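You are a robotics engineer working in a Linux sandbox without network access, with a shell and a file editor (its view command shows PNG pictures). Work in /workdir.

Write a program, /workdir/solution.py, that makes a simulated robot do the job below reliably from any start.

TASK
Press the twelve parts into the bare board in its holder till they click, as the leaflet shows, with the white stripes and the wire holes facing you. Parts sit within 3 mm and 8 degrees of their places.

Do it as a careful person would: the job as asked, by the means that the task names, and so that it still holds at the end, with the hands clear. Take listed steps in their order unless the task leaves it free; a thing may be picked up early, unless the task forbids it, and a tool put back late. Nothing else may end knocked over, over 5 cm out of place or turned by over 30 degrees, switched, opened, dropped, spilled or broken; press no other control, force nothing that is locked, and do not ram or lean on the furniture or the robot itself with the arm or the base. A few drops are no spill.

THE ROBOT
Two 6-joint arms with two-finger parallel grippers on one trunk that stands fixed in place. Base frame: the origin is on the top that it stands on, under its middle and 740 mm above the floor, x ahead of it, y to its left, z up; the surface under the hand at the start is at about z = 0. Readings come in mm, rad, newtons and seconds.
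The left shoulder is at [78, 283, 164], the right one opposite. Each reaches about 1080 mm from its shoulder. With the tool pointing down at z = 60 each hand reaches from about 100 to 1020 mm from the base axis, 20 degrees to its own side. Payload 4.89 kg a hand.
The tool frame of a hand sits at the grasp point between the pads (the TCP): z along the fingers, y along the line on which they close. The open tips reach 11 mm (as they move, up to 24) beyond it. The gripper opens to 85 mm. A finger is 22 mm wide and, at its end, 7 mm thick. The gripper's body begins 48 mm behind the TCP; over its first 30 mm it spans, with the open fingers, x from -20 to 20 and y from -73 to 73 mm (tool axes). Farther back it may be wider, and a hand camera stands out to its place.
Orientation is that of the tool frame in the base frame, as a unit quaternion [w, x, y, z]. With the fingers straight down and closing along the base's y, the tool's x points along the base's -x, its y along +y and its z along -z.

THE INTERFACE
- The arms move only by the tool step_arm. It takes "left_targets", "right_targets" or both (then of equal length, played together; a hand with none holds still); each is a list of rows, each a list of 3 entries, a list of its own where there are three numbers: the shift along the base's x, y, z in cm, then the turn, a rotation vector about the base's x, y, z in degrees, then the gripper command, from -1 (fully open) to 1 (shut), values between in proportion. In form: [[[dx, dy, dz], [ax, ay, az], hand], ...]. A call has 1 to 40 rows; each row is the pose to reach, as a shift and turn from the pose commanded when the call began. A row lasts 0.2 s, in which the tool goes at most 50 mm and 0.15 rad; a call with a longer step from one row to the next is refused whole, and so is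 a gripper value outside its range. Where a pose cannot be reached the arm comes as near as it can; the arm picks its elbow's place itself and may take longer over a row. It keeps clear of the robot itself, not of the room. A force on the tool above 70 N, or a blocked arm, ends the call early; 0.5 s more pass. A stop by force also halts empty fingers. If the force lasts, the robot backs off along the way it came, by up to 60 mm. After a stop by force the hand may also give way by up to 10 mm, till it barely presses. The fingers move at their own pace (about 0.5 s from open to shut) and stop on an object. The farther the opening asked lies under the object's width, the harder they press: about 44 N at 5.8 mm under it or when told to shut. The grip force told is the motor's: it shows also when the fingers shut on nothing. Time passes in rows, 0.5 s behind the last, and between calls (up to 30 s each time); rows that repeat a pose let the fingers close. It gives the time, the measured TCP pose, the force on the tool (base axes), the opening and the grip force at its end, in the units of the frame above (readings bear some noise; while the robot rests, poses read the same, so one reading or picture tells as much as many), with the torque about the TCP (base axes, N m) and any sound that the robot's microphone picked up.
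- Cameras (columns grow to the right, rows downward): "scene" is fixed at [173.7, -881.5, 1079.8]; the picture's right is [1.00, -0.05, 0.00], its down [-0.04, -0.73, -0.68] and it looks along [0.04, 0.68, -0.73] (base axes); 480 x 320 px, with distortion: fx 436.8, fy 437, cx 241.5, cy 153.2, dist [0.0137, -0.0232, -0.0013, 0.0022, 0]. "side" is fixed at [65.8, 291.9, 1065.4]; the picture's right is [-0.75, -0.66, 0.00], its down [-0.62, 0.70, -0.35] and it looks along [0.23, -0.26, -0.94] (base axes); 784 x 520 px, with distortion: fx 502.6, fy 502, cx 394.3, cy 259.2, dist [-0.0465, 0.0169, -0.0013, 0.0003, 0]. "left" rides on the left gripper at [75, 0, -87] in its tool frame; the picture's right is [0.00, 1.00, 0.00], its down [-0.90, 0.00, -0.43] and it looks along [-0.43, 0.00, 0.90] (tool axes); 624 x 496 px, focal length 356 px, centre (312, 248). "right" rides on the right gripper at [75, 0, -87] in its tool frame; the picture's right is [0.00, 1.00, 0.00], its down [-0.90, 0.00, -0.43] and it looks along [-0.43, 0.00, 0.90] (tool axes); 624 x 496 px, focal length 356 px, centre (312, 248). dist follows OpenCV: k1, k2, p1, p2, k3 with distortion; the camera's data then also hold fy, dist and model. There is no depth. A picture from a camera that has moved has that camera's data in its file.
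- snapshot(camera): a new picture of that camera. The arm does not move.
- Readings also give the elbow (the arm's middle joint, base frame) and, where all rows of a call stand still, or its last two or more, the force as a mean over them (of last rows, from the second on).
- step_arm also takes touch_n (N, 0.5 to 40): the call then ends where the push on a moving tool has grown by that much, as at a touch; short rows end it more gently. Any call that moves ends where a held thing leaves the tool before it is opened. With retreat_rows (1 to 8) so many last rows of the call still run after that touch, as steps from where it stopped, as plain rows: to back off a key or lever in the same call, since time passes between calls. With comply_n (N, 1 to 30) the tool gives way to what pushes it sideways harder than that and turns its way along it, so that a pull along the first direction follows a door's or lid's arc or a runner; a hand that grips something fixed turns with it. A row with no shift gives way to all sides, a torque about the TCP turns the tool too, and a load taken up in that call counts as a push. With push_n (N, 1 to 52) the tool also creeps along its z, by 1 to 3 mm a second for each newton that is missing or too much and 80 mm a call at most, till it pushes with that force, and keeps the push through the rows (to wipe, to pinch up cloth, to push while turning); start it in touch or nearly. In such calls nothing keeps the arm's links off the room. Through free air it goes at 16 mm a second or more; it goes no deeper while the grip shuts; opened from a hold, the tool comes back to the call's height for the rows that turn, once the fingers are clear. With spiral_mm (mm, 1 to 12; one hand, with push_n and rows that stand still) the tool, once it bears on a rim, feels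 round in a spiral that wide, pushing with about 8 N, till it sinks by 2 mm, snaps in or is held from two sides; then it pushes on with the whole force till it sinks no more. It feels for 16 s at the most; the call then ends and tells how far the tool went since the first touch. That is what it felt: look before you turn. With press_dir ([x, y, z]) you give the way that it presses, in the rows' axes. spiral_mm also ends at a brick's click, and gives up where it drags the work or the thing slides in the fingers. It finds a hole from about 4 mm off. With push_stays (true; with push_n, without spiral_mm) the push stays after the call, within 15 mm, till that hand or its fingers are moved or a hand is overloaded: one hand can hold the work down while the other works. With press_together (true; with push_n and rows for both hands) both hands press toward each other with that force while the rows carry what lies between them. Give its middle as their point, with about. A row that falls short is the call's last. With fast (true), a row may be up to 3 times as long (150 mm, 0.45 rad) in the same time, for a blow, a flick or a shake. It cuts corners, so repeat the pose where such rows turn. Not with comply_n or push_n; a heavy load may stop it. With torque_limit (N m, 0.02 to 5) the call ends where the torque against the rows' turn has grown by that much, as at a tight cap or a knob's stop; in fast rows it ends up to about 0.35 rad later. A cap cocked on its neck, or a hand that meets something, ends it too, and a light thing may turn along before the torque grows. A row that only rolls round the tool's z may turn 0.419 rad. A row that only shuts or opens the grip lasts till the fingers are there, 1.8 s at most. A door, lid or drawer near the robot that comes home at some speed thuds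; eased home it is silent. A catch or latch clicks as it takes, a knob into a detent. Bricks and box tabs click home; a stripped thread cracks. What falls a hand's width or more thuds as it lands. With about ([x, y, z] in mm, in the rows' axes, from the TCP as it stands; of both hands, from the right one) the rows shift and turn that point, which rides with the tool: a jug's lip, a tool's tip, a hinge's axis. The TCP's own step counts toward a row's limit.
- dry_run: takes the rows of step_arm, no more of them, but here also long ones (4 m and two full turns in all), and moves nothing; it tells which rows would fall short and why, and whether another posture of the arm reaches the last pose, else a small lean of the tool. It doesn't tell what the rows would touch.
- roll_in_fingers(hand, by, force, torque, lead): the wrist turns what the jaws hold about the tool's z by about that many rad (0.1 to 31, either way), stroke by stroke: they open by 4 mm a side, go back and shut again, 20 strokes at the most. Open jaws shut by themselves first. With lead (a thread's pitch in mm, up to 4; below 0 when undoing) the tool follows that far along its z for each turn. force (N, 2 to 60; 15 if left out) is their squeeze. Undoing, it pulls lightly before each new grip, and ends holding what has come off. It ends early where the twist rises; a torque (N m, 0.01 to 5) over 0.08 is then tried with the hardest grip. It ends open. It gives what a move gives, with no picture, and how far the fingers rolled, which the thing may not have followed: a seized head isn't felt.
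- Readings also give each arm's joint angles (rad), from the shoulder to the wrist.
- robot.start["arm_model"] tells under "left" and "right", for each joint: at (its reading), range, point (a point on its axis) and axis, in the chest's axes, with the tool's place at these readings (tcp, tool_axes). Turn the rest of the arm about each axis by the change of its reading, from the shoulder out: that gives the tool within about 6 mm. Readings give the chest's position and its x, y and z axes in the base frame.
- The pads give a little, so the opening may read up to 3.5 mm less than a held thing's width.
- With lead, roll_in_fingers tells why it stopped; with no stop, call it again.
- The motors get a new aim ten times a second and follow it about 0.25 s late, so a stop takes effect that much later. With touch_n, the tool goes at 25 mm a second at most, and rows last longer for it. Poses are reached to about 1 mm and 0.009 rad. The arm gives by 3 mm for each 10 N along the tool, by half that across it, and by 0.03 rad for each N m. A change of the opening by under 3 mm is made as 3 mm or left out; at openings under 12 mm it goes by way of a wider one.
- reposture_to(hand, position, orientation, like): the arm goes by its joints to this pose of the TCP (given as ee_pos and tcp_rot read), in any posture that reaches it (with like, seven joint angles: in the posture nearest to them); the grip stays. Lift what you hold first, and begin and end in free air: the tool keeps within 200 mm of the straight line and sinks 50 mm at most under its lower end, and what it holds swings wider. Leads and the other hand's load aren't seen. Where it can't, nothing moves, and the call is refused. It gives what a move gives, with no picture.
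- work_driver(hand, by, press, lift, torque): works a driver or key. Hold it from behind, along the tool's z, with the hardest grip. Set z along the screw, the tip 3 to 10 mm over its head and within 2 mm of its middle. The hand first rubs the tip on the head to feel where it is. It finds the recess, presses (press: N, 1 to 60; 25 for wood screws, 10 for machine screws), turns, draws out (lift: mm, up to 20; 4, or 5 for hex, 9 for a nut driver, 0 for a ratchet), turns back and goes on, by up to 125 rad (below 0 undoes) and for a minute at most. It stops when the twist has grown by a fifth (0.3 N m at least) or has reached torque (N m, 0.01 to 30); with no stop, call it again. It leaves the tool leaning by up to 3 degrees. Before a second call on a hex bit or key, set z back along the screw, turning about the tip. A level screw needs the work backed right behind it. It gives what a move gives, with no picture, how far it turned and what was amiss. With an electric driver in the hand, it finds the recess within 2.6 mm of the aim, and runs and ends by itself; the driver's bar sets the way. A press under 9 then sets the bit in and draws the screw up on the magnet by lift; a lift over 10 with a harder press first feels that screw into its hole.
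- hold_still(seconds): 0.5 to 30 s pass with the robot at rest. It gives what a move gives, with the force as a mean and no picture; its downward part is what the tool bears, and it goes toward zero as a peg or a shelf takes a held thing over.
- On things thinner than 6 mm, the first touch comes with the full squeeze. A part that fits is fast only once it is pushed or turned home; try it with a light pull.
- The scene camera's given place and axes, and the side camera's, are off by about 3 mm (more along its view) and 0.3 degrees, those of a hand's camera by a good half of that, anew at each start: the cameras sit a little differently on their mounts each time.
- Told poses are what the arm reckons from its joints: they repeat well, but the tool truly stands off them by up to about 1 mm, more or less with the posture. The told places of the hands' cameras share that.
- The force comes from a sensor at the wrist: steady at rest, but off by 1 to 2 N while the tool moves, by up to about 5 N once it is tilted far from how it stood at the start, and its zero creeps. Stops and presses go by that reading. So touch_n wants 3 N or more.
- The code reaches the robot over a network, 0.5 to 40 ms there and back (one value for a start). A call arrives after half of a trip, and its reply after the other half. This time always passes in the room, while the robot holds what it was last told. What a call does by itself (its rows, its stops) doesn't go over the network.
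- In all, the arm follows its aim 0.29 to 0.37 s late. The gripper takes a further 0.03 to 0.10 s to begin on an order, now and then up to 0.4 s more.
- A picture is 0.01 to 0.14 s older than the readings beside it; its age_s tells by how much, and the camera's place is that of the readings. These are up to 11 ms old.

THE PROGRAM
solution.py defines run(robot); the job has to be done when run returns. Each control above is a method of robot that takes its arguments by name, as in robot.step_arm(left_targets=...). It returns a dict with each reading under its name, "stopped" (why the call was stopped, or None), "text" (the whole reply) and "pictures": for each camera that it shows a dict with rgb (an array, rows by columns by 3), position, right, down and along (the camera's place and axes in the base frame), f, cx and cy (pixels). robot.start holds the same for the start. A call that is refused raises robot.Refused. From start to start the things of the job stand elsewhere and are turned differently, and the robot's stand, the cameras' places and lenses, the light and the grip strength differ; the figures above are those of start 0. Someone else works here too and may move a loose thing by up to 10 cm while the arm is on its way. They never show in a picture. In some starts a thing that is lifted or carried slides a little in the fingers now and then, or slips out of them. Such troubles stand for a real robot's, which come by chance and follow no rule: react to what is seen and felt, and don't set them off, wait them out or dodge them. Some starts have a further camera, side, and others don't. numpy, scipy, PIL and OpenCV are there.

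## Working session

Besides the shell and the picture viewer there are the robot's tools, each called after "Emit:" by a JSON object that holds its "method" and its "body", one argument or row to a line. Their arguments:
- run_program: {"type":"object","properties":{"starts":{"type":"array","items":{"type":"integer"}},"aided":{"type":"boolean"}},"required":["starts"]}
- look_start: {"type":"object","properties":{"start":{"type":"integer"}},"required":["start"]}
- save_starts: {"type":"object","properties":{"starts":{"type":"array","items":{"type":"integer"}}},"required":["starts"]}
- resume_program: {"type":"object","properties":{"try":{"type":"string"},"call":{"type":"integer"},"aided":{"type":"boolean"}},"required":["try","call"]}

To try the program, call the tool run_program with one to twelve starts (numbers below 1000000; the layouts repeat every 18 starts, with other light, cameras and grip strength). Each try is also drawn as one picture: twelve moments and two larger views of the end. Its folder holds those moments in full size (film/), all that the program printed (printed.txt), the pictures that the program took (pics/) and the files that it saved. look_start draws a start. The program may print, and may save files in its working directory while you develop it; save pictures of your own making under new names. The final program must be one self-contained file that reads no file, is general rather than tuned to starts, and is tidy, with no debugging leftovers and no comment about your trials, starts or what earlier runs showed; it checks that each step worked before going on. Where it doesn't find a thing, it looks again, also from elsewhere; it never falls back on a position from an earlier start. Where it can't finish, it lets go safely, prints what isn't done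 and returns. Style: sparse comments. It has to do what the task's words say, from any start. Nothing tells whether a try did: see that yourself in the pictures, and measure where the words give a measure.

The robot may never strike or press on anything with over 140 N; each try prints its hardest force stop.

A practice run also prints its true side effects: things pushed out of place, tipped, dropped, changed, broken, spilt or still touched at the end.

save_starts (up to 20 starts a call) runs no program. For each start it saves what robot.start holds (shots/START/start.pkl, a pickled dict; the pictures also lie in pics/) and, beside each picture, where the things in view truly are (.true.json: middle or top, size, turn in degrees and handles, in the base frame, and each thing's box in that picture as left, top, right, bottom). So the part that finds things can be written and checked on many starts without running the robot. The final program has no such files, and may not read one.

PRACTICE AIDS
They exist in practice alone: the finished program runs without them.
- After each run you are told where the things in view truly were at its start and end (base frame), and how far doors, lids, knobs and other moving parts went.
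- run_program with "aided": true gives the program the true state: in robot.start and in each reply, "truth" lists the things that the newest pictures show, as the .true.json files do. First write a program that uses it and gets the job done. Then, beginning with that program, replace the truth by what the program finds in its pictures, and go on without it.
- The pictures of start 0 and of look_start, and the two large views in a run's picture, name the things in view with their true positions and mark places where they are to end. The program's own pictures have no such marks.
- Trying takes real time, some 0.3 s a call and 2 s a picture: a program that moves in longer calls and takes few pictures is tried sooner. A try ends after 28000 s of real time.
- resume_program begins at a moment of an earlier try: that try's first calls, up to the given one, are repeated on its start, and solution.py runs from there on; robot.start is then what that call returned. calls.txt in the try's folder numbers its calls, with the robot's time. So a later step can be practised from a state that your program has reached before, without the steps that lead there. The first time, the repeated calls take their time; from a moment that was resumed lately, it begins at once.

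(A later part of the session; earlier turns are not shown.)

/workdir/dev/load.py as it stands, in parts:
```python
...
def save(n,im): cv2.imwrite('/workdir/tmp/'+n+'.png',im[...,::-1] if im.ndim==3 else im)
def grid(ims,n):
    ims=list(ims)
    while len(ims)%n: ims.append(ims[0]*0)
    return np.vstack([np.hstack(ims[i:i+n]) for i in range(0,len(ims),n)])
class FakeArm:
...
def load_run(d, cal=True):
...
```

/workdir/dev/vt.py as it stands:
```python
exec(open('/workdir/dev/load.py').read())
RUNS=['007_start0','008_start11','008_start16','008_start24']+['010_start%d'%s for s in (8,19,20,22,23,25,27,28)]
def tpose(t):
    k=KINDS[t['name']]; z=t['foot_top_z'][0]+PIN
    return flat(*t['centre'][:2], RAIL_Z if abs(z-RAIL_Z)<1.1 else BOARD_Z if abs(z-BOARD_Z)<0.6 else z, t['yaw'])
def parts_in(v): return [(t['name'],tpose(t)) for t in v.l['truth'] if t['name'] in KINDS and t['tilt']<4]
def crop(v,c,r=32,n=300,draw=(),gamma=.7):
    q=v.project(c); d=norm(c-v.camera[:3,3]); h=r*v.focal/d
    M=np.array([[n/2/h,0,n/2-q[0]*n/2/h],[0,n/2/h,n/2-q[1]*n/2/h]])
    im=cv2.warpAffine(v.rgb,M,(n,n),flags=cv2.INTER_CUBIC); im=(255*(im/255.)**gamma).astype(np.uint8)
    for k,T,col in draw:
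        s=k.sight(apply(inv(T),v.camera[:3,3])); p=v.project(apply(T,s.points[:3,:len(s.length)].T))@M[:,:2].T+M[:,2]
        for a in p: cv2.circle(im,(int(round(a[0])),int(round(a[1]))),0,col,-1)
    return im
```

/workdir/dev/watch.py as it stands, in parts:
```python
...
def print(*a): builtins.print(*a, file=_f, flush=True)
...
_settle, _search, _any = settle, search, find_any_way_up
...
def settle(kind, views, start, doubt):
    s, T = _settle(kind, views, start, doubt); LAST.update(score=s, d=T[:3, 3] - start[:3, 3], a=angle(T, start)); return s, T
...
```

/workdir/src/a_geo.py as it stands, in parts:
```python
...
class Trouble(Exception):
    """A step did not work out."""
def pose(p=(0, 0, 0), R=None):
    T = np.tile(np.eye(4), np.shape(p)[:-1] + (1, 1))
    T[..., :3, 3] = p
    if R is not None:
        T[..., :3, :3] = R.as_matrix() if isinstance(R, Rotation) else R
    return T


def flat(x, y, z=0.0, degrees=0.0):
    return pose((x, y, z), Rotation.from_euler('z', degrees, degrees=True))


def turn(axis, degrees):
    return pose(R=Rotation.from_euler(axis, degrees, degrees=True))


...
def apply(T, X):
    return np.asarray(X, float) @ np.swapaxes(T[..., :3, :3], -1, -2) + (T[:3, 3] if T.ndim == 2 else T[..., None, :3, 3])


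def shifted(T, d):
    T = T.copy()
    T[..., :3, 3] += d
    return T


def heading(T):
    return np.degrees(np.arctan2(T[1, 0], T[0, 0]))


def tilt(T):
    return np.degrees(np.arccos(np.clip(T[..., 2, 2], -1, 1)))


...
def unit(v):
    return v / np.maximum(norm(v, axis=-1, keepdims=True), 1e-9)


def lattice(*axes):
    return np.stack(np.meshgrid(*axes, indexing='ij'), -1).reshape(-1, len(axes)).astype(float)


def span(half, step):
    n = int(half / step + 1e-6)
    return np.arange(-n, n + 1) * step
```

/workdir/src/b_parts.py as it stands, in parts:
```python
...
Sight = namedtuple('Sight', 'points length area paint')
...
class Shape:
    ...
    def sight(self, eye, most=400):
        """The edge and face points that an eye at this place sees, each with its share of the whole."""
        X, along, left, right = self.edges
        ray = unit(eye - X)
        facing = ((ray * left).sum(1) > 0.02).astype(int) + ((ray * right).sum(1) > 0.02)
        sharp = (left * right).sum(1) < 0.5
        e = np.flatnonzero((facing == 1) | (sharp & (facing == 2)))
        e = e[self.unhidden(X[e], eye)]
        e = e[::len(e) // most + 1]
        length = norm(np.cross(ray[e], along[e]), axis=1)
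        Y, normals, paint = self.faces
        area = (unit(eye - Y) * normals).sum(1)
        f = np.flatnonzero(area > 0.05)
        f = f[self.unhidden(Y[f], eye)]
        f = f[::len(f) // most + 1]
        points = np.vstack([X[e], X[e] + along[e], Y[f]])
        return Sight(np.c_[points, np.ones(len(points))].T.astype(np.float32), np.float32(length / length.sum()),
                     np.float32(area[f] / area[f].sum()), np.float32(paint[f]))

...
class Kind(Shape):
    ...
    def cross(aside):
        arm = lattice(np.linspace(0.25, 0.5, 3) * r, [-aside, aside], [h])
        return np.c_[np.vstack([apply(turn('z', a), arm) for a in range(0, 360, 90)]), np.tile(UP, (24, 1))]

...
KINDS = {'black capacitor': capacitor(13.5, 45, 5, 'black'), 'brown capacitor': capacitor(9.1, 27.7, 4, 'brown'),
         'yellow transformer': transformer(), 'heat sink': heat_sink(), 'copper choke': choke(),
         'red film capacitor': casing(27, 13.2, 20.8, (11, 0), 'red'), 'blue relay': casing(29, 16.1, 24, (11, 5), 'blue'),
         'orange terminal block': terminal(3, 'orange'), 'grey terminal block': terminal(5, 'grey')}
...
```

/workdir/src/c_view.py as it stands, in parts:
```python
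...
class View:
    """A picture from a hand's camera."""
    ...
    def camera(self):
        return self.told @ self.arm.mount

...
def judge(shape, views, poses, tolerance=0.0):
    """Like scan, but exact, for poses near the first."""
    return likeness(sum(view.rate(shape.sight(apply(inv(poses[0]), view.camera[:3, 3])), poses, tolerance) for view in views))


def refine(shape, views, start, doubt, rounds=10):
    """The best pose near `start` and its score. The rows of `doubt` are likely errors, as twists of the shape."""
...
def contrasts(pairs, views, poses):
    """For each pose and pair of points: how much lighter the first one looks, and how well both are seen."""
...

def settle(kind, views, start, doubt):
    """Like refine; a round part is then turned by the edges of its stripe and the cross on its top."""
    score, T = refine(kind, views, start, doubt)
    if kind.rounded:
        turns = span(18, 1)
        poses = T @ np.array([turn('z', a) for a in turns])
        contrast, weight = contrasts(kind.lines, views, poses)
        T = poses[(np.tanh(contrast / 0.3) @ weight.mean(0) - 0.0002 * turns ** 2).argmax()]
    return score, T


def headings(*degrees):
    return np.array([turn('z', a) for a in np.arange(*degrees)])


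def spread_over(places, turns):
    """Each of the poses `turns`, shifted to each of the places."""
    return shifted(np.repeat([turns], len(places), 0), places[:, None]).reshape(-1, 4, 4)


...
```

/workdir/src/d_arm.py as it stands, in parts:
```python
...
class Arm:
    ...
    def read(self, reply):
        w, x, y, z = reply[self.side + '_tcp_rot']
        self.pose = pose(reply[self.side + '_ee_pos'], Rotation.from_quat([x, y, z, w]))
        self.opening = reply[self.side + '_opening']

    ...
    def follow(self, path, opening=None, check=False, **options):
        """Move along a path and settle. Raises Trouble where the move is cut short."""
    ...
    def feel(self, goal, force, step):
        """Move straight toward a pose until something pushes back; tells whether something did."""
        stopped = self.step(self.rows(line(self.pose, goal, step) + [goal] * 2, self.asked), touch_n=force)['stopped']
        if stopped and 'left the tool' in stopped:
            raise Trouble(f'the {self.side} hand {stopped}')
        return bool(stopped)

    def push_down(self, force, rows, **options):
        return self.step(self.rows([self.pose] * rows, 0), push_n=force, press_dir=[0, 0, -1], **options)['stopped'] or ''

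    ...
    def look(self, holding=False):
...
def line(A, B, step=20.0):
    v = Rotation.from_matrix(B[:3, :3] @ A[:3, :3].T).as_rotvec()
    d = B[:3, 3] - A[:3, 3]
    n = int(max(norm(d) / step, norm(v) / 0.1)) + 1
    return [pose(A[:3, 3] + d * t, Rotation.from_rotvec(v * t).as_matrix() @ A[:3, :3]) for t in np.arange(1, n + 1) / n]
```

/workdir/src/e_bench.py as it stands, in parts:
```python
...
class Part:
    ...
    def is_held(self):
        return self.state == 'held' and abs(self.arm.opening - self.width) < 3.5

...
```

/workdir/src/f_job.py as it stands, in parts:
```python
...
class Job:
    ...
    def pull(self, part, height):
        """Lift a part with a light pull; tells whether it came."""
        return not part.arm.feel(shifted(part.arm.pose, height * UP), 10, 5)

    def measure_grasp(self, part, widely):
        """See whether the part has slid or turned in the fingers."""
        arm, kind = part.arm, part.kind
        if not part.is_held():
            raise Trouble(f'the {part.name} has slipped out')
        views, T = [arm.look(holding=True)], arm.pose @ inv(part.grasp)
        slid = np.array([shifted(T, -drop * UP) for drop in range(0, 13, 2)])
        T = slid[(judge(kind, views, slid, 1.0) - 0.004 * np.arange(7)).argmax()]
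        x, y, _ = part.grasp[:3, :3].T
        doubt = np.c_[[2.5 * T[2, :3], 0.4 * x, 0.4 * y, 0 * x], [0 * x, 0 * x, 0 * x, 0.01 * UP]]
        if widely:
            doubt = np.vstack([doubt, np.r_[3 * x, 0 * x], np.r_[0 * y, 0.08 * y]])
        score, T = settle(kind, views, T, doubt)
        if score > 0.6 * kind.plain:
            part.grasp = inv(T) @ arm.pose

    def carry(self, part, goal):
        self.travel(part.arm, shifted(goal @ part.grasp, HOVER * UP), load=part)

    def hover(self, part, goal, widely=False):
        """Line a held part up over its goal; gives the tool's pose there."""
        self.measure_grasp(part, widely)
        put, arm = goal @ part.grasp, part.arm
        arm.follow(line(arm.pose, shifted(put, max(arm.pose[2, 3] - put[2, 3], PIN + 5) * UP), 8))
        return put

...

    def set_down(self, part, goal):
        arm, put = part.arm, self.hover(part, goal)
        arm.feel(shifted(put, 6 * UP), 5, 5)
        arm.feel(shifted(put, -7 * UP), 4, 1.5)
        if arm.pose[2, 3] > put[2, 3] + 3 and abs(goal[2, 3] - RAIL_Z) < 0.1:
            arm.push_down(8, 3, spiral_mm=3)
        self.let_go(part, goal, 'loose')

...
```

Emit:
{"method": "resume_program", "body": {
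  "try": "011_start22",
  "call": 141,
  "aided": true
}}

```text
start 22: the program ran to its end; ended at 266 s after 1 calls; force stops 0; side effects: supply heat sink is still touched; picture: runs/012_start22/film.png
truly, at the start (base frame, mm): black capacitor middle [362.0, 409.0, 31.0], turned -104.0 degrees; black capacitor middle [340.0, -367.0, 31.0], turned -158.0 degrees; yellow transformer middle [330.0, 277.0, 27.0], turned -14.0 degrees; heat sink middle [289.0, -241.0, 28.0], turned -68.0 degrees; copper choke middle [256.0, 296.0, 26.0], turned -104.0 degrees; red film capacitor middle [219.0, -270.0, 19.0], turned 22.0 degrees; brown capacitor middle [272.0, 362.0, 23.0], turned -14.0 degrees; brown capacitor middle [315.0, -304.0, 23.0], turned -68.0 degrees; blue relay middle [346.0, 343.0, 21.0], turned -104.0 degrees; blue relay middle [270.0, -396.0, 21.0], turned -68.0 degrees; orange terminal block middle [289.0, 428.0, 20.0], turned -104.0 degrees; grey terminal block middle [244.0, -333.0, 20.0], turned -68.0 degrees; leaflet middle [560.0, 71.0, 133.0], turned -97.0 degrees; left parts tray middle [309.0, 352.0, 6.0], turned -104.0 degrees
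truly, at the end (base frame, mm): black capacitor middle [358.0, 64.0, 50.0], turned -96.0 degrees; yellow transformer middle [356.0, 12.0, 46.0], turned -90.0 degrees; heat sink middle [362.0, -55.0, 48.0], turned -90.0 degrees; copper choke middle [256.0, 296.0, 26.0], turned -104.0 degrees; red film capacitor middle [219.0, -270.0, 19.0], turned 22.0 degrees; brown capacitor middle [272.0, 362.0, 23.0], turned -14.0 degrees; brown capacitor middle [315.0, -304.0, 23.0], turned -68.0 degrees; blue relay middle [270.0, -396.0, 21.0], turned -68.0 degrees; orange terminal block middle [289.0, 428.0, 20.0], turned -104.0 degrees; grey terminal block middle [244.0, -333.0, 20.0], turned -68.0 degrees; leaflet middle [560.0, 71.0, 133.0], turned -97.0 degrees; right parts tray middle [280.0, -318.0, 6.0], turned -68.0 degrees; left parts tray middle [309.0, 352.0, 6.0], turned -104.0 degrees
{'right_ee_pos': [363.0, -55.9, 92.9], 'right_tcp_rot': [0.0, 0.708, 0.706, 0.0], 'right_wrist_force': [-0.9, -0.7, 7.9], 'right_mean force': [-0.88, -0.42, 6.18], 'right_wrist_torque': [-0.02, 0.03, 0.01], 'right_opening': 0.0, 'right_finger_force': 29.9, 'right_joint angles': [0.59, 0.126, 0.0, 2.14, 2.265, 1.571, 2.164], 'right_elbow': [99.8, -384.9, 585.8], "right joints allow a turn about the tool's z of": [0.873, -5.061]}
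[{'name': 'heat sink', 'centre': [362.0, -55.0, 48.0], 'size': [42.0, 20.0, 42.0], 'yaw': -90.0, 'tilt': 0, 'foot_top_z': [27.0, 69.0]}]
```

```bash
cd /workdir; ls runs/012_start22 runs/012_start22/pics runs/011_start22/film; cat runs/012_start22/printed.txt | cut -c1-300
```

```text
runs/011_start22/film:
00_0s.png
01_20s.png
02_49s.png
03_68s.png
04_90s.png
05_112s.png
06_149s.png
07_179s.png
08_222s.png
09_261s.png
10_315s.png
11_362s.png

runs/012_start22:
calls.txt
film
film.png
pics
printed.txt
solution.py

runs/012_start22/pics:
171_right.json
171_right.png
{'right_ee_pos': [363.0, -55.9, 92.9], 'right_tcp_rot': [0.0, 0.708, 0.706, 0.0], 'right_wrist_force': [-0.9, -0.7, 7.9], 'right_mean force': [-0.88, -0.42, 6.18], 'right_wrist_torque': [-0.02, 0.03, 0.01], 'right_opening': 0.0, 'right_finger_force': 29.9, 'right_joint angles': [0.59, 0.126, 0.0, 2.
[{'name': 'heat sink', 'centre': [362.0, -55.0, 48.0], 'size': [42.0, 20.0, 42.0], 'yaw': -90.0, 'tilt': 0, 'foot_top_z': [27.0, 69.0]}]
```

View /workdir/runs/012_start22/film.png

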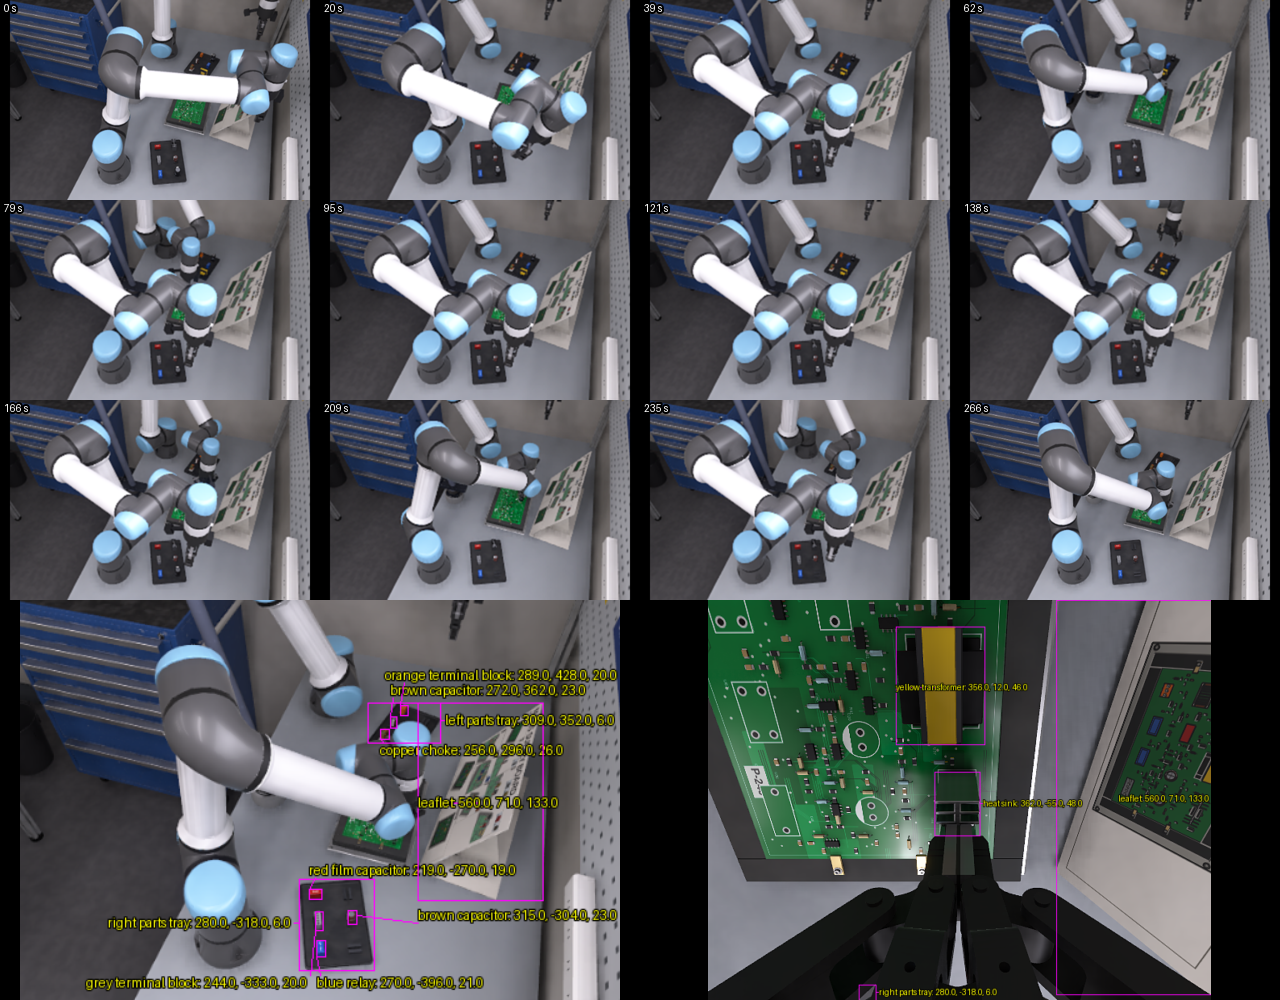

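```bash
cd /workdir; cat > tmp/h.py <<'EOF'
exec(open('/workdir/dev/vt.py').read())
RUNS+=['011_start0','011_start22','011_start27']
H=[]
for d in RUNS:
    for v in load_run(d):
        if v.tag=='hover':
            g=v.l['guess']; k=KINDS[v.l['name']]
            c=apply(g,[0,0,(k.size[2]-PIN)/2])
            t=[t for t in v.l['truth'] or [] if t['name']==v.l['name'] and norm(t['centre']-c)<30]
            if not t: print(d,v.l['name'],'no truth'); continue
            t=min(t,key=lambda t:norm(t['centre']-c))
            e=v.tool[:3,:3].T@(t['centre']-c); a=(t['yaw']-heading(g)+90)%180-90
            H.append((d,v.l['name'],e,a,t['tilt']-tilt(g),v,t))
            if norm(e)>2.3 or abs(a)>2 or abs(t['tilt']-tilt(g))>1.6: print(d,v.l['name'],'tool xyz',e.round(1),'yaw %.1f tilt %.1f'%(a,t['tilt']-tilt(g)),'lean %.0f'%(180-tilt(v.tool)))
print(len(H))
pickle.dump([(d,n,e,a,ti,dict(pic=v.l['pic'],read=v.l['read'],hand=v.l['hand'],mount=v.arm.mount,white=v.arm.white,guess=v.l['guess']),t) for d,n,e,a,ti,v,t in H],open('tmp/H.pkl','wb'))
EOF
python tmp/h.py
```

```text
007_start0 red film capacitor tool xyz [0.4 0.6 3.2] yaw 0.3 tilt -0.2 lean 0
007_start0 brown capacitor tool xyz [-0.8  0.1 -0.2] yaw 2.1 tilt -0.3 lean 20
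007_start0 blue relay tool xyz [-0.3 -0.   2.4] yaw 0.3 tilt -0.3 lean 10
008_start16 yellow transformer tool xyz [-1.   0.   3.8] yaw -0.0 tilt 1.8 lean 10
010_start8 blue relay tool xyz [-0.3 -0.1  3.2] yaw -0.4 tilt -0.3 lean 0
010_start19 black capacitor tool xyz [-0.5  0.1  0.3] yaw -7.8 tilt -0.2 lean 20
010_start19 yellow transformer tool xyz [-0.  -0.4  6.1] yaw -0.2 tilt 0.8 lean 0
010_start22 black capacitor tool xyz [ 0.1  0.8 -0.5] yaw 11.0 tilt -0.3 lean 0
010_start22 red film capacitor tool xyz [ 0.9 -0.7  2. ] yaw -0.3 tilt -0.1 lean 10
010_start25 copper choke tool xyz [ 2.  -0.8  6.5] yaw -0.4 tilt -0.2 lean 10
011_start0 brown capacitor tool xyz [ 0.1 -0.5 -0.6] yaw 2.3 tilt 0.5 lean 20
011_start22 black capacitor tool xyz [-4.1 -0.4 12.7] yaw 10.9 tilt -0.4 lean 0
168
```

```bash
cd /workdir; cat > tmp/h2.py <<'EOF'
exec(open('/workdir/dev/vt.py').read())
H=pickle.load(open('tmp/H.pkl','rb'))
def mk(h):
    l=h[5]; p=dict(l['pic']); p['rgb']=cv2.imdecode(p['png'],1)
    a=FakeArm(l['hand'],l['read'],l['mount']); a.white=l['white']
    return View(p,a,True)
def old(kind,v,T):
    views=[v]
    slid = np.array([shifted(T, -drop * UP) for drop in range(0, 13, 2)])
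    T = slid[(judge(kind, views, slid, 1.0) - 0.004 * np.arange(7)).argmax()]
    x, y, _ = (inv(T)@v.tool)[:3, :3].T
    doubt = np.c_[[2.5 * T[2, :3], 0.4 * x, 0.4 * y, 0 * x], [0 * x, 0 * x, 0 * x, 0.01 * UP]]
    return settle(kind, views, T, doubt)
def err(h,v,T):
    k=KINDS[h[1]]; t=h[6]; c=apply(T,[0,0,(k.size[2]-PIN)/2])
    return v.tool[:3,:3].T@(t['centre']-c),(t['yaw']-heading(T)+90)%180-90,t['tilt']-tilt(T)
if __name__=='__main__':
  ims=[]
  for h in H:
    v=mk(h); k=KINDS[h[1]]; s,T=old(k,v,h[5]['guess']); e,a,ti=err(h,v,T)
    if norm(e)>2.6 or abs(a)>2.5:
        print(h[0],h[1],'%.2f'%s,e.round(1),'%.1f %.1f'%(a,ti),'lean %.0f'%(180-tilt(v.tool)))
        t=h[6]; TT=flat(*t['centre'][:2],t['foot_top_z'][0]+PIN,t['yaw'])
        ims.append(crop(v,apply(T,k.middle),36,320,[(k,T,(255,0,0)),(k,TT,(0,255,0))]))
  save('h',grid(ims[:12],4))
EOF
python tmp/h2.py
```

```text
007_start0 blue relay 0.61 [ 1.5  0.7 -3.4] 0.4 -0.3 lean 10
008_start11 grey terminal block 0.53 [ 1.1 -0.4 -3.4] -0.4 -0.3 lean 30
008_start24 orange terminal block 0.56 [ 2.8  0.9 -2.3] -1.3 -0.0 lean 20
010_start8 blue relay 0.65 [ 2.6 -0.4 -1.7] -0.5 -0.2 lean 10
010_start19 grey terminal block 0.50 [ 1.9 -0.4 -4. ] -0.1 -0.5 lean 30
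010_start22 blue relay 0.59 [ 1.   0.1 -2.7] -0.5 0.7 lean 10
010_start23 blue relay 0.66 [ 3.   0.5 -5.7] -0.6 -0.2 lean 30
010_start25 blue relay 0.47 [ 1.4  1.5 -2.2] 0.0 -0.2 lean 0
010_start27 blue relay 0.68 [ 2.  -0.4 -2.2] 0.1 -0.3 lean 10
010_start27 grey terminal block 0.52 [ 2.4 -0.3 -1.5] -0.2 -0.3 lean 10
011_start0 blue relay 0.65 [ 0.8  0.6 -2.8] 0.3 0.9 lean 10
011_start22 black capacitor 0.36 [-3.9 -0.3  5.9] -7.2 -0.4 lean 0
011_start27 blue relay 0.69 [ 1.5 -0.8 -2. ] 0.6 0.9 lean 10
011_start27 orange terminal block 0.52 [ 3.6 -0.4 -4.2] 0.3 -0.2 lean 30
```

View /workdir/tmp/h.png

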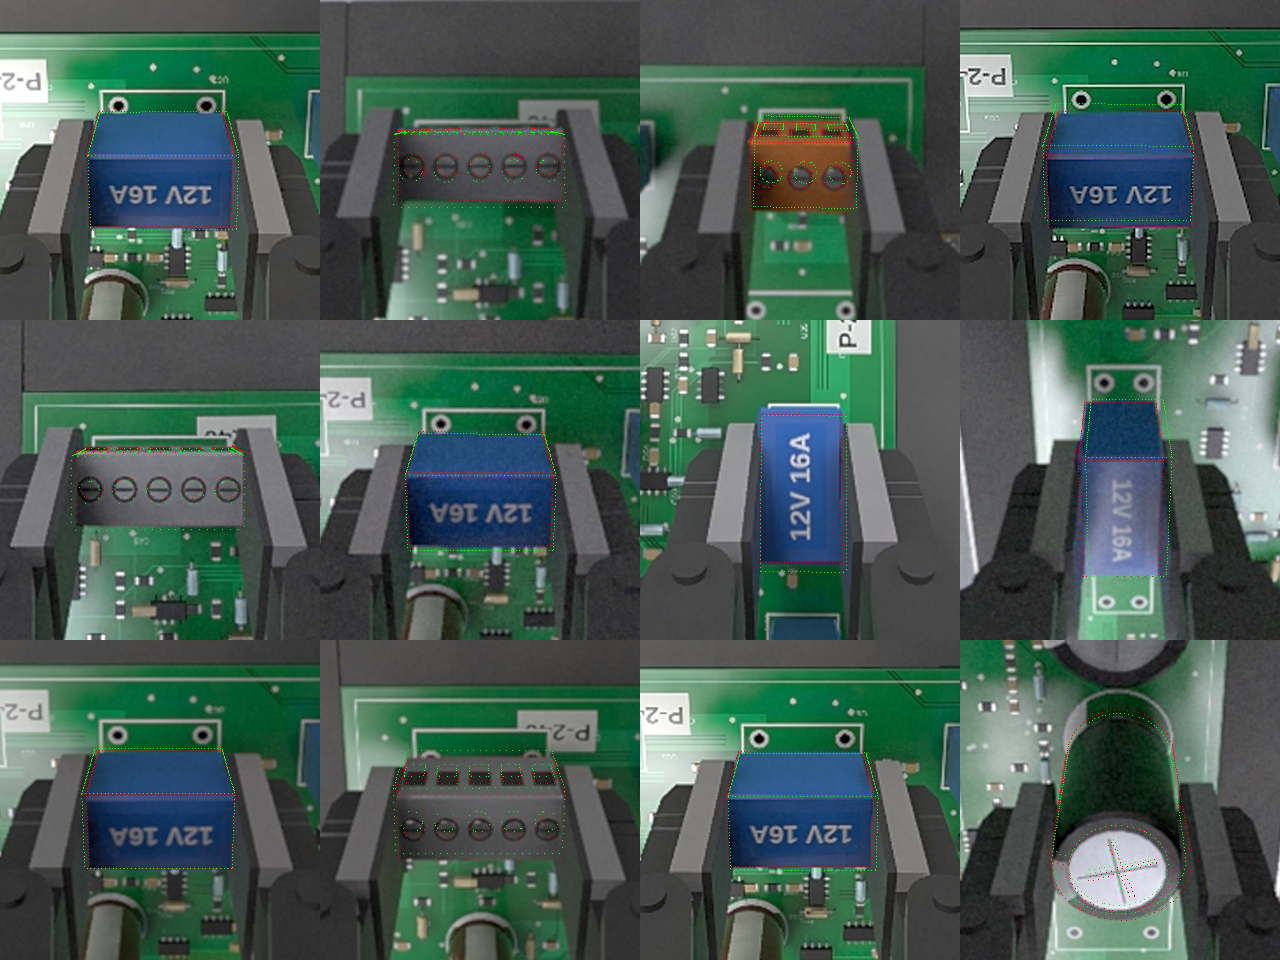

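```bash
cd /workdir; cat > tmp/h3.py <<'EOF'
__name__='x'
exec(open('/workdir/tmp/h2.py').read())
import sys
def free(kind,v,T):
    views=[v]
    x, y, z = v.tool[:3, :3].T
    ray=unit(apply(T,kind.middle)-v.camera[:3,3])
    moves=lattice(span(6,2),np.arange(0,19,2))
    slid=shifted(np.repeat([T],len(moves),0),moves[:,:1]*unit(np.cross(y,UP))-moves[:,1:]*UP)
    i=np.argsort(abs(moves).sum(1)); moves,slid=moves[i],slid[i]
    T=slid[(judge(kind,views,slid,1.0)-abs(moves)@[0.008,0.003]).argmax()]
    r,y,up=np.array([ray,y,UP])@T[:3,:3]
    doubt=np.c_[[3*r,1.0*np.cross(r,y),0.5*y,0*y,0*y],[0*y,0*y,0*y,0.03*y,0.01*up]]
    return settle(kind,views,T,doubt)
rows={}
for h in H:
    v=mk(h); k=KINDS[h[1]]; s,T=free(k,v,h[5]['guess']); e,a,ti=err(h,v,T)
    g=h[5]['guess']; ray=v.tool[:3,:3].T@unit(apply(g,k.middle)-v.camera[:3,3]); perp=np.cross(ray,[0,1,0])
    d=v.tool[:3,:3].T@(apply(T,k.middle)-apply(g,k.middle))
    moved=norm(h[2])>2.3
    rows.setdefault(h[1],[]).append([e@ray,e@perp,e[1],a,ti,s,d@perp*(not moved),d@ray*(not moved)])
    if moved or abs(h[3])>3: print(h[0],h[1],'true',h[2].round(1),'est',d.round(1),'yawerr %.1f'%a,'tilt %.1f'%ti,'s %.2f'%s)
for n,r in rows.items():
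    r=np.array(r); print(n[:12].ljust(12),'mean',r.mean(0),'sd',r.std(0)[:5],'max',abs(r).max(0)[[0,3,4,6,7]])
EOF
python tmp/h3.py
```

```text
007_start0 red film capacitor true [0.4 0.6 3.2] est [-3.5  0.8  7.9] yawerr 0.2 tilt -0.6 s 0.62
007_start0 blue relay true [-0.3 -0.   2.4] est [-3.6 -0.8  7.8] yawerr 0.5 tilt -3.1 s 0.66
008_start16 yellow transformer true [-1.   0.   3.8] est [-0.6  0.9  3.9] yawerr -0.2 tilt 0.6 s 0.55
010_start8 blue relay true [-0.3 -0.1  3.2] est [-5.3  0.  10.8] yawerr -0.5 tilt -0.4 s 0.59
010_start19 black capacitor true [-0.5  0.1  0.3] est [-0.5  1.2  0.2] yawerr 0.3 tilt -0.4 s 0.50
010_start19 yellow transformer true [-0.  -0.4  6.1] est [-1.1 -0.6  6.8] yawerr 0.2 tilt 0.3 s 0.54
010_start22 black capacitor true [ 0.1  0.8 -0.5] est [-0.8  0.  -0.5] yawerr 1.0 tilt -0.1 s 0.49
010_start22 red film capacitor true [ 0.9 -0.7  2. ] est [-0.8 -1.1  3.4] yawerr -0.1 tilt -1.7 s 0.48
010_start25 copper choke true [ 2.  -0.8  6.5] est [1.1 0.4 6.1] yawerr -0.3 tilt -0.1 s 0.52
011_start22 black capacitor true [-4.1 -0.4 12.7] est [-5.4 -0.8 12.6] yawerr -0.1 tilt -0.5 s 0.50
black capaci mean [-0.09 -0.7   0.05  0.03 -0.31  0.57  0.52  0.05] sd [0.67 0.48 0.8  0.52 0.28] max [1.97 1.43 0.76 1.49 2.29]
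yellow trans mean [-1.51 -0.57 -0.12  0.03 -0.61  0.55  0.51  1.41] sd [0.85 0.67 0.6  0.16 0.55] max [2.91 0.3  1.53 1.49 2.77]
heat sink    mean [-0.19 -0.32  0.11 -0.17 -0.32  0.62  0.26 -0.01] sd [0.98 0.64 0.81 0.4  0.41] max [2.41 0.82 1.29 1.31 1.7 ]
copper choke mean [-0.5   0.04 -0.34  0.02 -1.22  0.48 -0.12  0.34] sd [1.62 0.45 0.8  0.19 0.7 ] max [3.26 0.39 2.14 0.85 3.05]
red film cap mean [-1.66 -0.    0.31  0.01 -1.    0.58 -0.04  0.83] sd [2.14 0.58 0.67 0.3  1.06] max [6.14 0.83 3.2  0.83 4.24]
brown capaci mean [-3.32 -0.92 -0.19  0.2  -0.77  0.45  0.99  3.15] sd [1.85 0.54 0.65 0.68 0.95] max [6.85 1.96 3.28 2.06 6.72]
blue relay   mean [-3.56 -0.02  0.02  0.08 -0.99  0.64  0.14  2.95] sd [1.91 0.8  0.64 0.52 0.9 ] max [9.16 1.51 3.08 1.74 7.3 ]
grey termina mean [-2.29 -0.35 -0.09  0.04 -1.06  0.54  0.47  2.39] sd [1.5  0.65 0.59 0.54 1.44] max [4.05 1.13 3.94 1.79 4.6 ]
orange termi mean [-4.64 -0.63 -0.03 -0.03 -1.32  0.58  0.31  4.37] sd [1.71 0.69 0.69 0.81 1.07] max [9.14 1.82 3.13 1.89 9.48]
```

```bash
cd /workdir; python - <<'EOF'
import re
p='src/b_parts.py'; s=open(p).read()
s=s.replace("""        f = f[::len(f) // most + 1]
        points = np.vstack([X[e], X[e] + along[e], Y[f]])
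        return Sight(np.c_[points, np.ones(len(points))].T.astype(np.float32), np.float32(length / length.sum()),
                     np.float32(area[f] / area[f].sum()), np.float32(paint[f]))""",
"""        f, share = (f[::len(f) // most + 1], 1) if len(f) else ([area.argmax()], 0)
        points = np.vstack([X[e], X[e] + along[e], Y[f]])
        return Sight(np.c_[points, np.ones(len(points))].T.astype(np.float32), np.float32(length / length.sum()),
                     np.float32(share * area[f] / area[f].sum()), np.float32(paint[f]))""")
open(p,'w').write(s)

p='src/c_view.py'; s=open(p).read()
s=s.replace("""def settle(kind, views, start, doubt):""","""def settle(kind, views, start, doubt, play=18):""")
s=s.replace("turns = span(18, 1)","turns = span(play, 1)")
s=s.replace("""def headings(*degrees):""",'''def find_in_hand(kind, view, T, height_known):
    """The pose of a held part that may have slid from T, or None.

    One picture tells little along its line of sight; there the part is put where a slide makes it likeliest.
    """
    normal, ray = view.tool[:3, 1], unit(apply(T, kind.middle) - view.camera[:3, 3])
    moves = lattice(sorted(span(8, 2), key=abs), [0] if height_known else np.arange(0, 19, 2))
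    slid = spread_over(moves[:, :1] * unit(np.cross(normal, UP)) - moves[:, 1:] * UP, T[None])
    start = slid[(judge(kind, [view], slid, 1.0) - abs(moves) @ [0.008, 0.003]).argmax()]
    r, y, z = np.array([ray, normal, UP]) @ T[:3, :3]
    doubt = np.c_[[3 * r, np.cross(r, y), 0.5 * y, 0 * y, 0 * y], [0 * y, 0 * y, 0 * y, 0.01 * z, 0.08 * y]]
    score, found = settle(kind, [view], start, doubt[:4 + height_known], 30)
    weight = np.array([4, 4, 0.7] if height_known else [1.2, 1.2, 5]) ** -2.0
    moved = apply(found, kind.middle) - apply(T, kind.middle)
    return shifted(found, -ray * (weight * ray @ moved) / (weight @ ray ** 2 + 0.08)) if score > 0.6 * kind.plain else None


def headings(*degrees):''')
open(p,'w').write(s)

p='src/f_job.py'; s=open(p).read()
a=s.index("    def measure_grasp"); b=s.index("    def carry")
s=s[:a]+'''    def measure_grasp(self, part, height_known):
        arm = part.arm
        if not part.is_held():
            raise Trouble(f'the {part.name} has slipped out')
        T = find_in_hand(part.kind, arm.look(holding=True), arm.pose @ inv(part.grasp), height_known)
        if T is not None:
            part.grasp = inv(T) @ arm.pose

'''+s[b:]
a=s.index("    def hover"); b=s.index("    def set_down")
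s=s[:a]+'''    def hover(self, part, goal, height_known=False):
        """Line a held part up over its goal; gives the tool's pose there."""
        self.measure_grasp(part, height_known)
        put, arm = goal @ part.grasp, part.arm
        arm.follow(line(arm.pose, shifted(put, max(arm.pose[2, 3] - put[2, 3], PIN + 5) * UP), 8))
        return put

    def press(self, part, goal):
        """Press a held part into the board until it clicks."""
        arm, on_pins = part.arm, False
        for _ in range(4):
            seat = self.hover(part, goal, on_pins)
            arm.feel(shifted(seat, (PIN + 2.5) * UP), 8, 5)
            on_pins = part.is_held() and 'sank' not in arm.push_down(30, 3, spiral_mm=4)
            if on_pins:
                T = arm.pose @ inv(part.grasp)
                part.grasp = inv(shifted(T, (goal[2, 3] + PIN - T[2, 3]) * UP)) @ arm.pose
            elif part.is_held() and not arm.clicked:
                arm.push_down(42, 8)
            if arm.clicked or not self.pull(part, HOVER):
                return
        raise Trouble(f'the {part.name} does not go in')

'''+s[b:]
open(p,'w').write(s)
EOF
cat > tmp/h4.py <<'EOF'
__name__='x'
exec(open('/workdir/tmp/h2.py').read())
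rows={}; rng=np.random.default_rng(0)
for h in H:
    v=mk(h); k=KINDS[h[1]]; g=h[5]['guess']; out=[]
    y=v.tool[:3,1]; lat=unit(np.cross(y,UP))
    spin=turn('z',rng.uniform(-15,15)*k.rounded)
    for G,hk in ((g,False),(shifted(g,rng.uniform(0,12)*UP)@spin,False),(shifted(g,rng.uniform(-6,6)*lat+(v.tool[:3,:3]@h[2])[2]*UP)@spin,True)):
        T=find_in_hand(k,v,G,hk)
        if T is None: print('none',h[:2]); T=G
        t=h[6]; e=np.r_[t['centre'][:2],t['foot_top_z'][0]+PIN]-T[:3,3]
        out+=[abs(e@lat),abs(e[2]),abs((t['yaw']-heading(T)+90)%180-90)]
    rows.setdefault(h[1],[]).append(out)
    if max(out[::3])>3 or max(out[2::3])>3: print(h[0],h[1],np.round(out,1),'lean %.0f'%(180-tilt(v.tool)))
for n,r in rows.items():
    r=np.array(r); print(n[:12].ljust(12),'mean',r.mean(0).round(1),'max',r.max(0).round(1))
EOF
python tmp/h4.py; grep -h "!!" runs/010*/dev.txt runs/011*/dev.txt runs/010*/printed.txt | cut -c1-250 | sed 's/^ *!! [0-9]* [0-9]* //' | sort | uniq -c | sort -rn | head
```

```text
008_start11 brown capacitor [0.1 0.9 0.1 0.5 1.3 4.8 1.1 0.2 3.9] lean 10
008_start16 brown capacitor [1.  0.2 1.1 0.4 0.7 1.2 4.1 0.2 0.2] lean 10
008_start16 brown capacitor [0.8 1.1 1.4 0.1 0.9 0.1 4.3 0.  0.6] lean 20
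008_start16 blue relay [0.2 1.7 0.6 0.1 1.5 0.6 3.6 0.4 0.6] lean 30
010_start19 brown capacitor [0.9 0.9 1.2 0.9 1.  0.7 4.1 0.2 0.5] lean 10
010_start22 red film capacitor [1.4 0.2 0.1 0.8 1.  0.2 4.1 0.5 0.3] lean 10
010_start22 brown capacitor [1.3 1.3 0.1 0.1 1.  0.4 4.  0.1 0.3] lean 10
010_start23 black capacitor [0.3 1.1 0.2 1.1 1.8 3.  5.5 0.9 2.8] lean 20
010_start23 brown capacitor [0.1 1.3 0.1 1.4 1.4 5.3 2.  0.3 0.8] lean 10
010_start27 copper choke [0.1 0.3 0.3 0.1 0.2 0.3 9.1 0.3 0.2] lean 0
011_start0 grey terminal block [0.4 1.  0.7 0.7 1.7 0.7 5.8 0.4 0.7] lean 10
011_start22 black capacitor [3.1 6.7 0.3 3.4 6.9 0.2 1.6 0.3 0.1] lean 0
black capaci mean [0.5 0.9 0.4 0.5 1.5 0.5 1.1 0.4 0.5] max [3.1 6.7 1.4 3.4 6.9 3.  5.5 0.9 2.8]
yellow trans mean [0.5 0.9 0.1 0.5 1.2 0.1 1.  0.4 0.1] max [1.3 2.1 0.3 1.1 3.1 0.3 2.2 0.8 0.3]
heat sink    mean [0.4 0.6 0.4 0.5 0.9 0.4 0.9 0.5 0.4] max [0.8 1.3 0.8 1.2 2.  0.8 2.4 0.8 0.8]
copper choke mean [0.4 0.6 0.2 0.4 0.6 0.2 1.6 0.4 0.2] max [1.4 1.6 0.3 1.6 1.3 0.4 9.1 0.9 0.5]
red film cap mean [0.6 0.9 0.3 0.5 1.  0.3 1.1 0.3 0.2] max [1.4 2.  0.8 0.9 3.4 0.9 4.1 0.7 0.6]
brown capaci mean [0.7 0.7 0.6 0.5 0.9 1.  1.7 0.3 0.7] max [1.5 1.4 1.7 1.4 2.2 5.3 4.3 0.9 3.9]
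blue relay   mean [0.6 1.2 0.4 0.6 1.  0.4 0.9 0.4 0.4] max [1.6 2.7 1.  1.4 2.4 1.  3.6 0.7 1.5]
grey termina mean [0.6 1.1 0.4 0.5 2.5 0.4 1.3 0.5 0.4] max [ 1.6  2.6  1.2  1.1 13.8  1.2  5.8  0.8  1.1]
orange termi mean [1.  1.2 0.6 0.7 0.9 0.7 1.3 0.4 0.7] max [2.1 3.7 2.  1.9 4.5 2.  2.1 0.6 1.8]
      1 ["stopped in row 3 (right hand): the force on the tool changed by as much as was asked; the commanded pose now lies on the row's line, as far along as the tool got"]
```

```bash
cd /workdir; python - <<'EOF'
p='src/c_view.py'; s=open(p).read()
old=s[s.index("    score, T = refine(kind, views, start, doubt)\n    if kind.rounded:"):s.index("def find_in_hand")]
new='''    score, T = refine(kind, views, start, doubt)
    if not kind.rounded:
        return score, T
    turns = span(play, 1)
    poses = T @ np.array([turn('z', a) for a in turns])
    contrast, weight = contrasts(kind.lines, views, poses)
    best = (np.tanh(contrast / 0.3) @ weight.mean(0) - 0.065 * (turns / max(play, 18)) ** 2).argmax()
    return settle(kind, views, poses[best], doubt, 6) if abs(turns[best]) > 6 else (score, poses[best])


'''
s=s.replace(old,new); open(p,'w').write(s)
EOF
python tmp/h4.py | tail -9; grep -rhi "spiral\|felt\|feel" runs/00*/printed.txt | cut -c1-260 | sed 's/[0-9.-]\+/N/g' | sort | uniq -c | sort -rn | head
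```

```text
black capaci mean [0.5 0.9 0.4 0.5 1.5 0.5 1.1 0.4 0.5] max [2.9 6.6 1.4 3.5 6.9 3.  5.5 0.9 2.8]
yellow trans mean [0.5 0.9 0.1 0.5 1.2 0.1 1.  0.4 0.1] max [1.3 2.1 0.3 1.1 3.1 0.3 2.2 0.8 0.3]
heat sink    mean [0.4 0.6 0.4 0.5 0.9 0.4 0.9 0.5 0.4] max [0.8 1.3 0.8 1.2 2.  0.8 2.4 0.8 0.8]
copper choke mean [0.4 0.6 0.2 0.4 0.6 0.2 1.6 0.4 0.2] max [1.4 1.6 0.3 1.6 1.3 0.4 9.1 0.9 0.5]
red film cap mean [0.6 0.9 0.3 0.5 1.  0.3 1.1 0.3 0.2] max [1.4 2.  0.8 0.9 3.4 0.9 4.1 0.7 0.6]
brown capaci mean [0.7 0.7 0.6 0.5 0.9 1.  1.7 0.3 0.8] max [1.5 1.4 1.7 1.4 2.2 5.3 4.3 0.9 3.9]
blue relay   mean [0.6 1.2 0.4 0.6 1.  0.4 0.9 0.4 0.4] max [1.6 2.7 1.  1.4 2.4 1.  3.6 0.7 1.5]
grey termina mean [0.6 1.1 0.4 0.5 2.5 0.4 1.3 0.5 0.4] max [ 1.6  2.6  1.2  1.1 13.8  1.2  5.8  0.8  1.1]
orange termi mean [1.  1.2 0.6 0.7 0.9 0.7 1.3 0.4 0.7] max [2.1 3.7 2.  1.9 4.5 2.  2.1 0.6 1.8]
```

```bash
cd /workdir; cat > tmp/h5.py <<'EOF'
__name__='x'
exec(open('/workdir/tmp/h2.py').read())
ims=[]
for h in H:
    if not KINDS[h[1]].rounded: continue
    v=mk(h); k=KINDS[h[1]]; g=h[5]['guess']; t=h[6]; out=[]
    for a in (-25,-12,0,12,25):
        T=find_in_hand(k,v,g@turn('z',a),False); out.append((t['yaw']-heading(T)+90)%180-90)
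    if max(np.abs(out))>2.5:
        print(h[0],h[1],np.round(out,1)); ims.append(crop(v,apply(g,[0,0,k.size[2]-5]),22,300))
save('h',grid(ims[:8],4))
EOF
python tmp/h5.py
```

```text
010_start23 brown capacitor [-0.3 -0.2  0.1 -8.6  0.2]
010_start25 brown capacitor [10.   2.5  0.3 -0.1  0.2]
011_start0 brown capacitor [ 0.1 -0.9  1.2 -4.6 -2.5]
011_start22 black capacitor [35.9 -0.4 -0.3 -0.3 -0.2]
```

View /workdir/tmp/h.png

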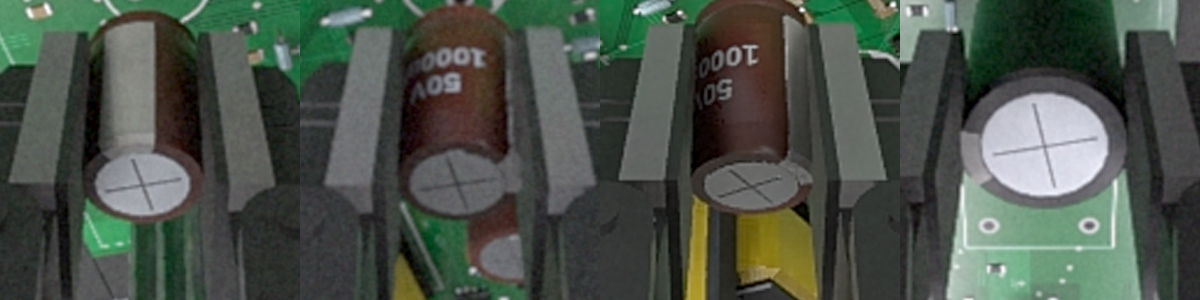

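```bash
cd /workdir; python - <<'EOF'
p='src/c_view.py'; s=open(p).read()
a=s.index("def settle("); b=s.index("def find_in_hand")
s=s[:a]+'''def settle(kind, views, start, doubt):
    """Like refine; a round part is then turned by the edges of its stripe and the cross on its top."""
    score, T = refine(kind, views, start, doubt)
    if kind.rounded:
        turns = span(18, 1)
        poses = T @ np.array([turn('z', a) for a in turns])
        contrast, weight = contrasts(kind.lines, views, poses)
        T = poses[(np.tanh(contrast / 0.3) @ weight.mean(0) - 0.0002 * turns ** 2).argmax()]
    return score, T


'''+s[b:]
s=s.replace("""    score, found = settle(kind, [view], start, doubt[:4 + height_known], 30)
""","""    spins = span(36 * kind.rounded, 9)
    fits = [settle(kind, [view], start @ turn('z', a), doubt[:4 + height_known]) for a in spins]
    score, found = fits[np.argmax([score for score, _ in fits] - 0.0005 * abs(spins))]
""")
open(p,'w').write(s)
EOF
time python tmp/h5.py
```

```text
007_start0 brown capacitor [-0.2  1.5  0.9  0.8 -3.7]
008_start11 brown capacitor [-0.6  2.9 -0.1  0.5  2.1]
008_start24 brown capacitor [1.1 6.1 5.2 0.2 0.4]
010_start20 brown capacitor [6.9 1.1 1.1 1.3 1.6]
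010_start22 brown capacitor [ 6.7 -0.4 -0.1 -0.2 -0.5]
011_start0 brown capacitor [-0.2  1.6  1.2  0.1 -3.3]
real	1m43.925s
user	3m26.178s
sys	0m0.335s
```

```bash
cd /workdir; cat > tmp/h6.py <<'EOF'
__name__='x'
exec(open('/workdir/tmp/h2.py').read())
R=[]
for h in H:
    if not KINDS[h[1]].rounded: continue
    v=mk(h); k=KINDS[h[1]]; g=h[5]['guess']; t=h[6]
    T0=find_in_hand(k,v,g,False)
    normal, ray = v.tool[:3, 1], unit(apply(T0, k.middle) - v.camera[:3, 3])
    r, y, z = np.array([ray, normal, UP]) @ T0[:3, :3]
    out=[]
    for a in span(30,5):
        st=T0@turn('z',a); r, y, z = np.array([ray, normal, UP]) @ st[:3, :3]
        doubt = np.c_[[3 * r, np.cross(r, y), 0.5 * y, 0 * y], [0 * y, 0 * y, 0 * y, 0.01 * z]]
        s,T=refine(k,[v],st,doubt)
        turns = span(18, 1); poses = T @ np.array([turn('z', a) for a in turns])
        c,w=contrasts(k.lines,[v],poses); L=np.tanh(c/.3)@w.mean(0); i=(L-0.0002*turns**2).argmax()
        s2=judge(k,[v],poses[i][None])[0]
        out.append([a,s,s2,L[i],turns[i],(t['yaw']-heading(poses[i])+90)%180-90])
    R.append((h[0],h[1],np.array(out)))
pickle.dump(R,open('tmp/R.pkl','wb'))
for nm,f in dict(s=lambda o:o[:,1],s2=lambda o:o[:,2],L=lambda o:o[:,3],both=lambda o:o[:,2]+.2*o[:,3],both1=lambda o:o[:,1]+.2*o[:,3],b3=lambda o:o[:,1]+.1*o[:,3]-.002*abs(o[:,4])).items():
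    e=np.array([o[k::2][f(o[k::2]).argmax(),5] for _,_,o in R for k in (0,1)]); print(nm,e.std().round(2),np.sort(abs(e))[-5:])
for d,n,o in R:
    if d=='008_start24' and 'brown' in n: print(o)
EOF
python tmp/h6.py
```

```text
s 1.29 [1.88 2.54 4.49 6.92 8.16]
s2 1.31 [2.08 2.76 4.49 6.92 7.99]
L 0.64 [1.37 1.39 1.63 1.85 1.88]
both 0.66 [1.39 1.39 1.63 1.79 1.88]
both1 0.79 [1.63 1.79 1.85 1.88 4.49]
b3 0.85 [1.79 1.85 1.88 2.54 4.49]
[[-30.     0.33   0.33  -0.01   7.    22.9 ]
 [-25.     0.33   0.37   0.11  18.     6.78]
 [-20.     0.34   0.38   0.29  17.     2.63]
 [-15.     0.36   0.38   0.29  13.     1.75]
 [-10.     0.37   0.38   0.3    8.     1.9 ]
 [ -5.     0.36   0.38   0.29   4.     1.04]
 [  0.     0.39   0.39   0.34   0.     0.01]
 [  5.     0.36   0.35   0.22  -4.    -0.87]
 [ 10.     0.35   0.38   0.31 -10.    -0.2 ]
 [ 15.     0.34   0.38   0.32 -14.    -1.  ]
 [ 20.     0.33   0.38   0.3  -18.    -1.95]
 [ 25.     0.31   0.31   0.03  11.   -35.97]
 [ 30.     0.31   0.31   0.04   7.   -37.03]]
[[-30.     0.39   0.39  -0.01   0.    35.12]
 [-25.     0.39   0.4    0.    -3.    33.19]
 [-20.     0.4    0.4    0.1   18.     7.09]
 [-15.     0.4    0.4    0.17  17.     3.21]
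 [-10.     0.43   0.41   0.06   9.     6.07]
 [ -5.     0.43   0.4    0.04   2.     8.16]
 [  0.     0.4    0.4    0.14   3.     2.08]
 [  5.     0.42   0.42   0.19  -1.     1.07]
 [ 10.     0.43   0.41   0.05  -6.     1.4 ]
 [ 15.     0.41   0.42   0.16 -10.     0.2 ]
 [ 20.     0.41   0.41   0.19 -15.     0.29]
 [ 25.     0.4    0.38   0.15 -18.    -1.69]
 [ 30.     0.37   0.37   0.08 -18.    -6.56]]
```

```bash
cd /workdir; python - <<'EOF'
p='src/c_view.py'; s=open(p).read()
a=s.index("def settle("); b=s.index("def find_in_hand")
s=s[:a]+'''def settle(kind, views, start, doubt, play=8):
    """Like refine; a round part is also turned, by the edges of its stripe and the cross on its top."""
    if not kind.rounded:
        return refine(kind, views, start, doubt)
    fits = []
    for spin in span(play, 8):
        poses = refine(kind, views, start @ turn('z', spin), doubt)[1] @ headings(-16, 17, 1)
        contrast, weight = contrasts(kind.lines, views, poses)
        lines = np.tanh(contrast / 0.3) @ weight.mean(0) - 0.0002 * span(16, 1) ** 2
        T = poses[lines.argmax()]
        score = judge(kind, views, T[None])[0]
        fits.append((score + 0.4 * lines.max() - 0.0005 * abs(spin), score, T))
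    return max(fits, key=lambda fit: fit[0])[1:]


'''+s[b:]
a=s.index("    spins = span(36"); b=s.index("    weight = np.array([4, 4")
s=s[:a]+"    score, found = settle(kind, [view], start, doubt[:4 + height_known], 32)\n"+s[b:]
open(p,'w').write(s)
p='dev/watch.py'; s=open(p).read()
s=s.replace("""def settle(kind, views, start, doubt):
    s, T = _settle(kind, views, start, doubt);""","""def settle(kind, views, start, doubt, *a):
    s, T = _settle(kind, views, start, doubt, *a);""")
open(p,'w').write(s)
EOF
python tmp/h5.py; cat tmp/t2.py | head -40
```

```text
import pickle,numpy as np
np.set_printoptions(precision=2, suppress=True, linewidth=170)
R=pickle.load(open('tmp/res0.pkl','rb'))+pickle.load(open('tmp/res1.pkl','rb'))
for tag in('tray','pre','hover','after'):
  for name in sorted({r[2] for r in R}):
    g=[r for r in R if r[1]==tag and r[2]==name]
    if not g: continue
    s=np.array([r[3] for r in g]); d=np.array([r[4] for r in g]); a=np.array([r[5] for r in g]); f=np.array([r[7] for r in g]); m=np.array([r[8] for r in g]); ok=abs(f)<20
    print('%-5s %-6s n=%d s %.2f %.2f xy %.1f/%.1f z %.1f/%.1f yaw %.1f tilt %.1f'%(tag,name[:6],len(g),s.min(),np.median(s),np.median(np.hypot(*d.T[:2])),np.hypot(*d.T[:2]).max(),np.median(d[:,2]),abs(d[:,2]).max(),abs(a).max(),max(abs(r[6]) for r in g)),*(('face',np.sort(m[ok])[:3],'med %.2f'%np.median(m),'wrong',m[~ok]) if m.any() else ()))Traceback (most recent call last):
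  File "/workdir/tmp/h5.py", line 11, in <module>
    save('h',grid(ims[:8],4))
             ~~~~^^^^^^^^^^^
  File "<string>", line 8, in grid
    return _nx.concatenate(arrs, 0, dtype=dtype, casting=casting)
           ~~~~~~~~~~~~~~~^^^^^^^^^^^^^^^^^^^^^^^^^^^^^^^^^^^^^^^
ValueError: need at least one array to concatenate
```

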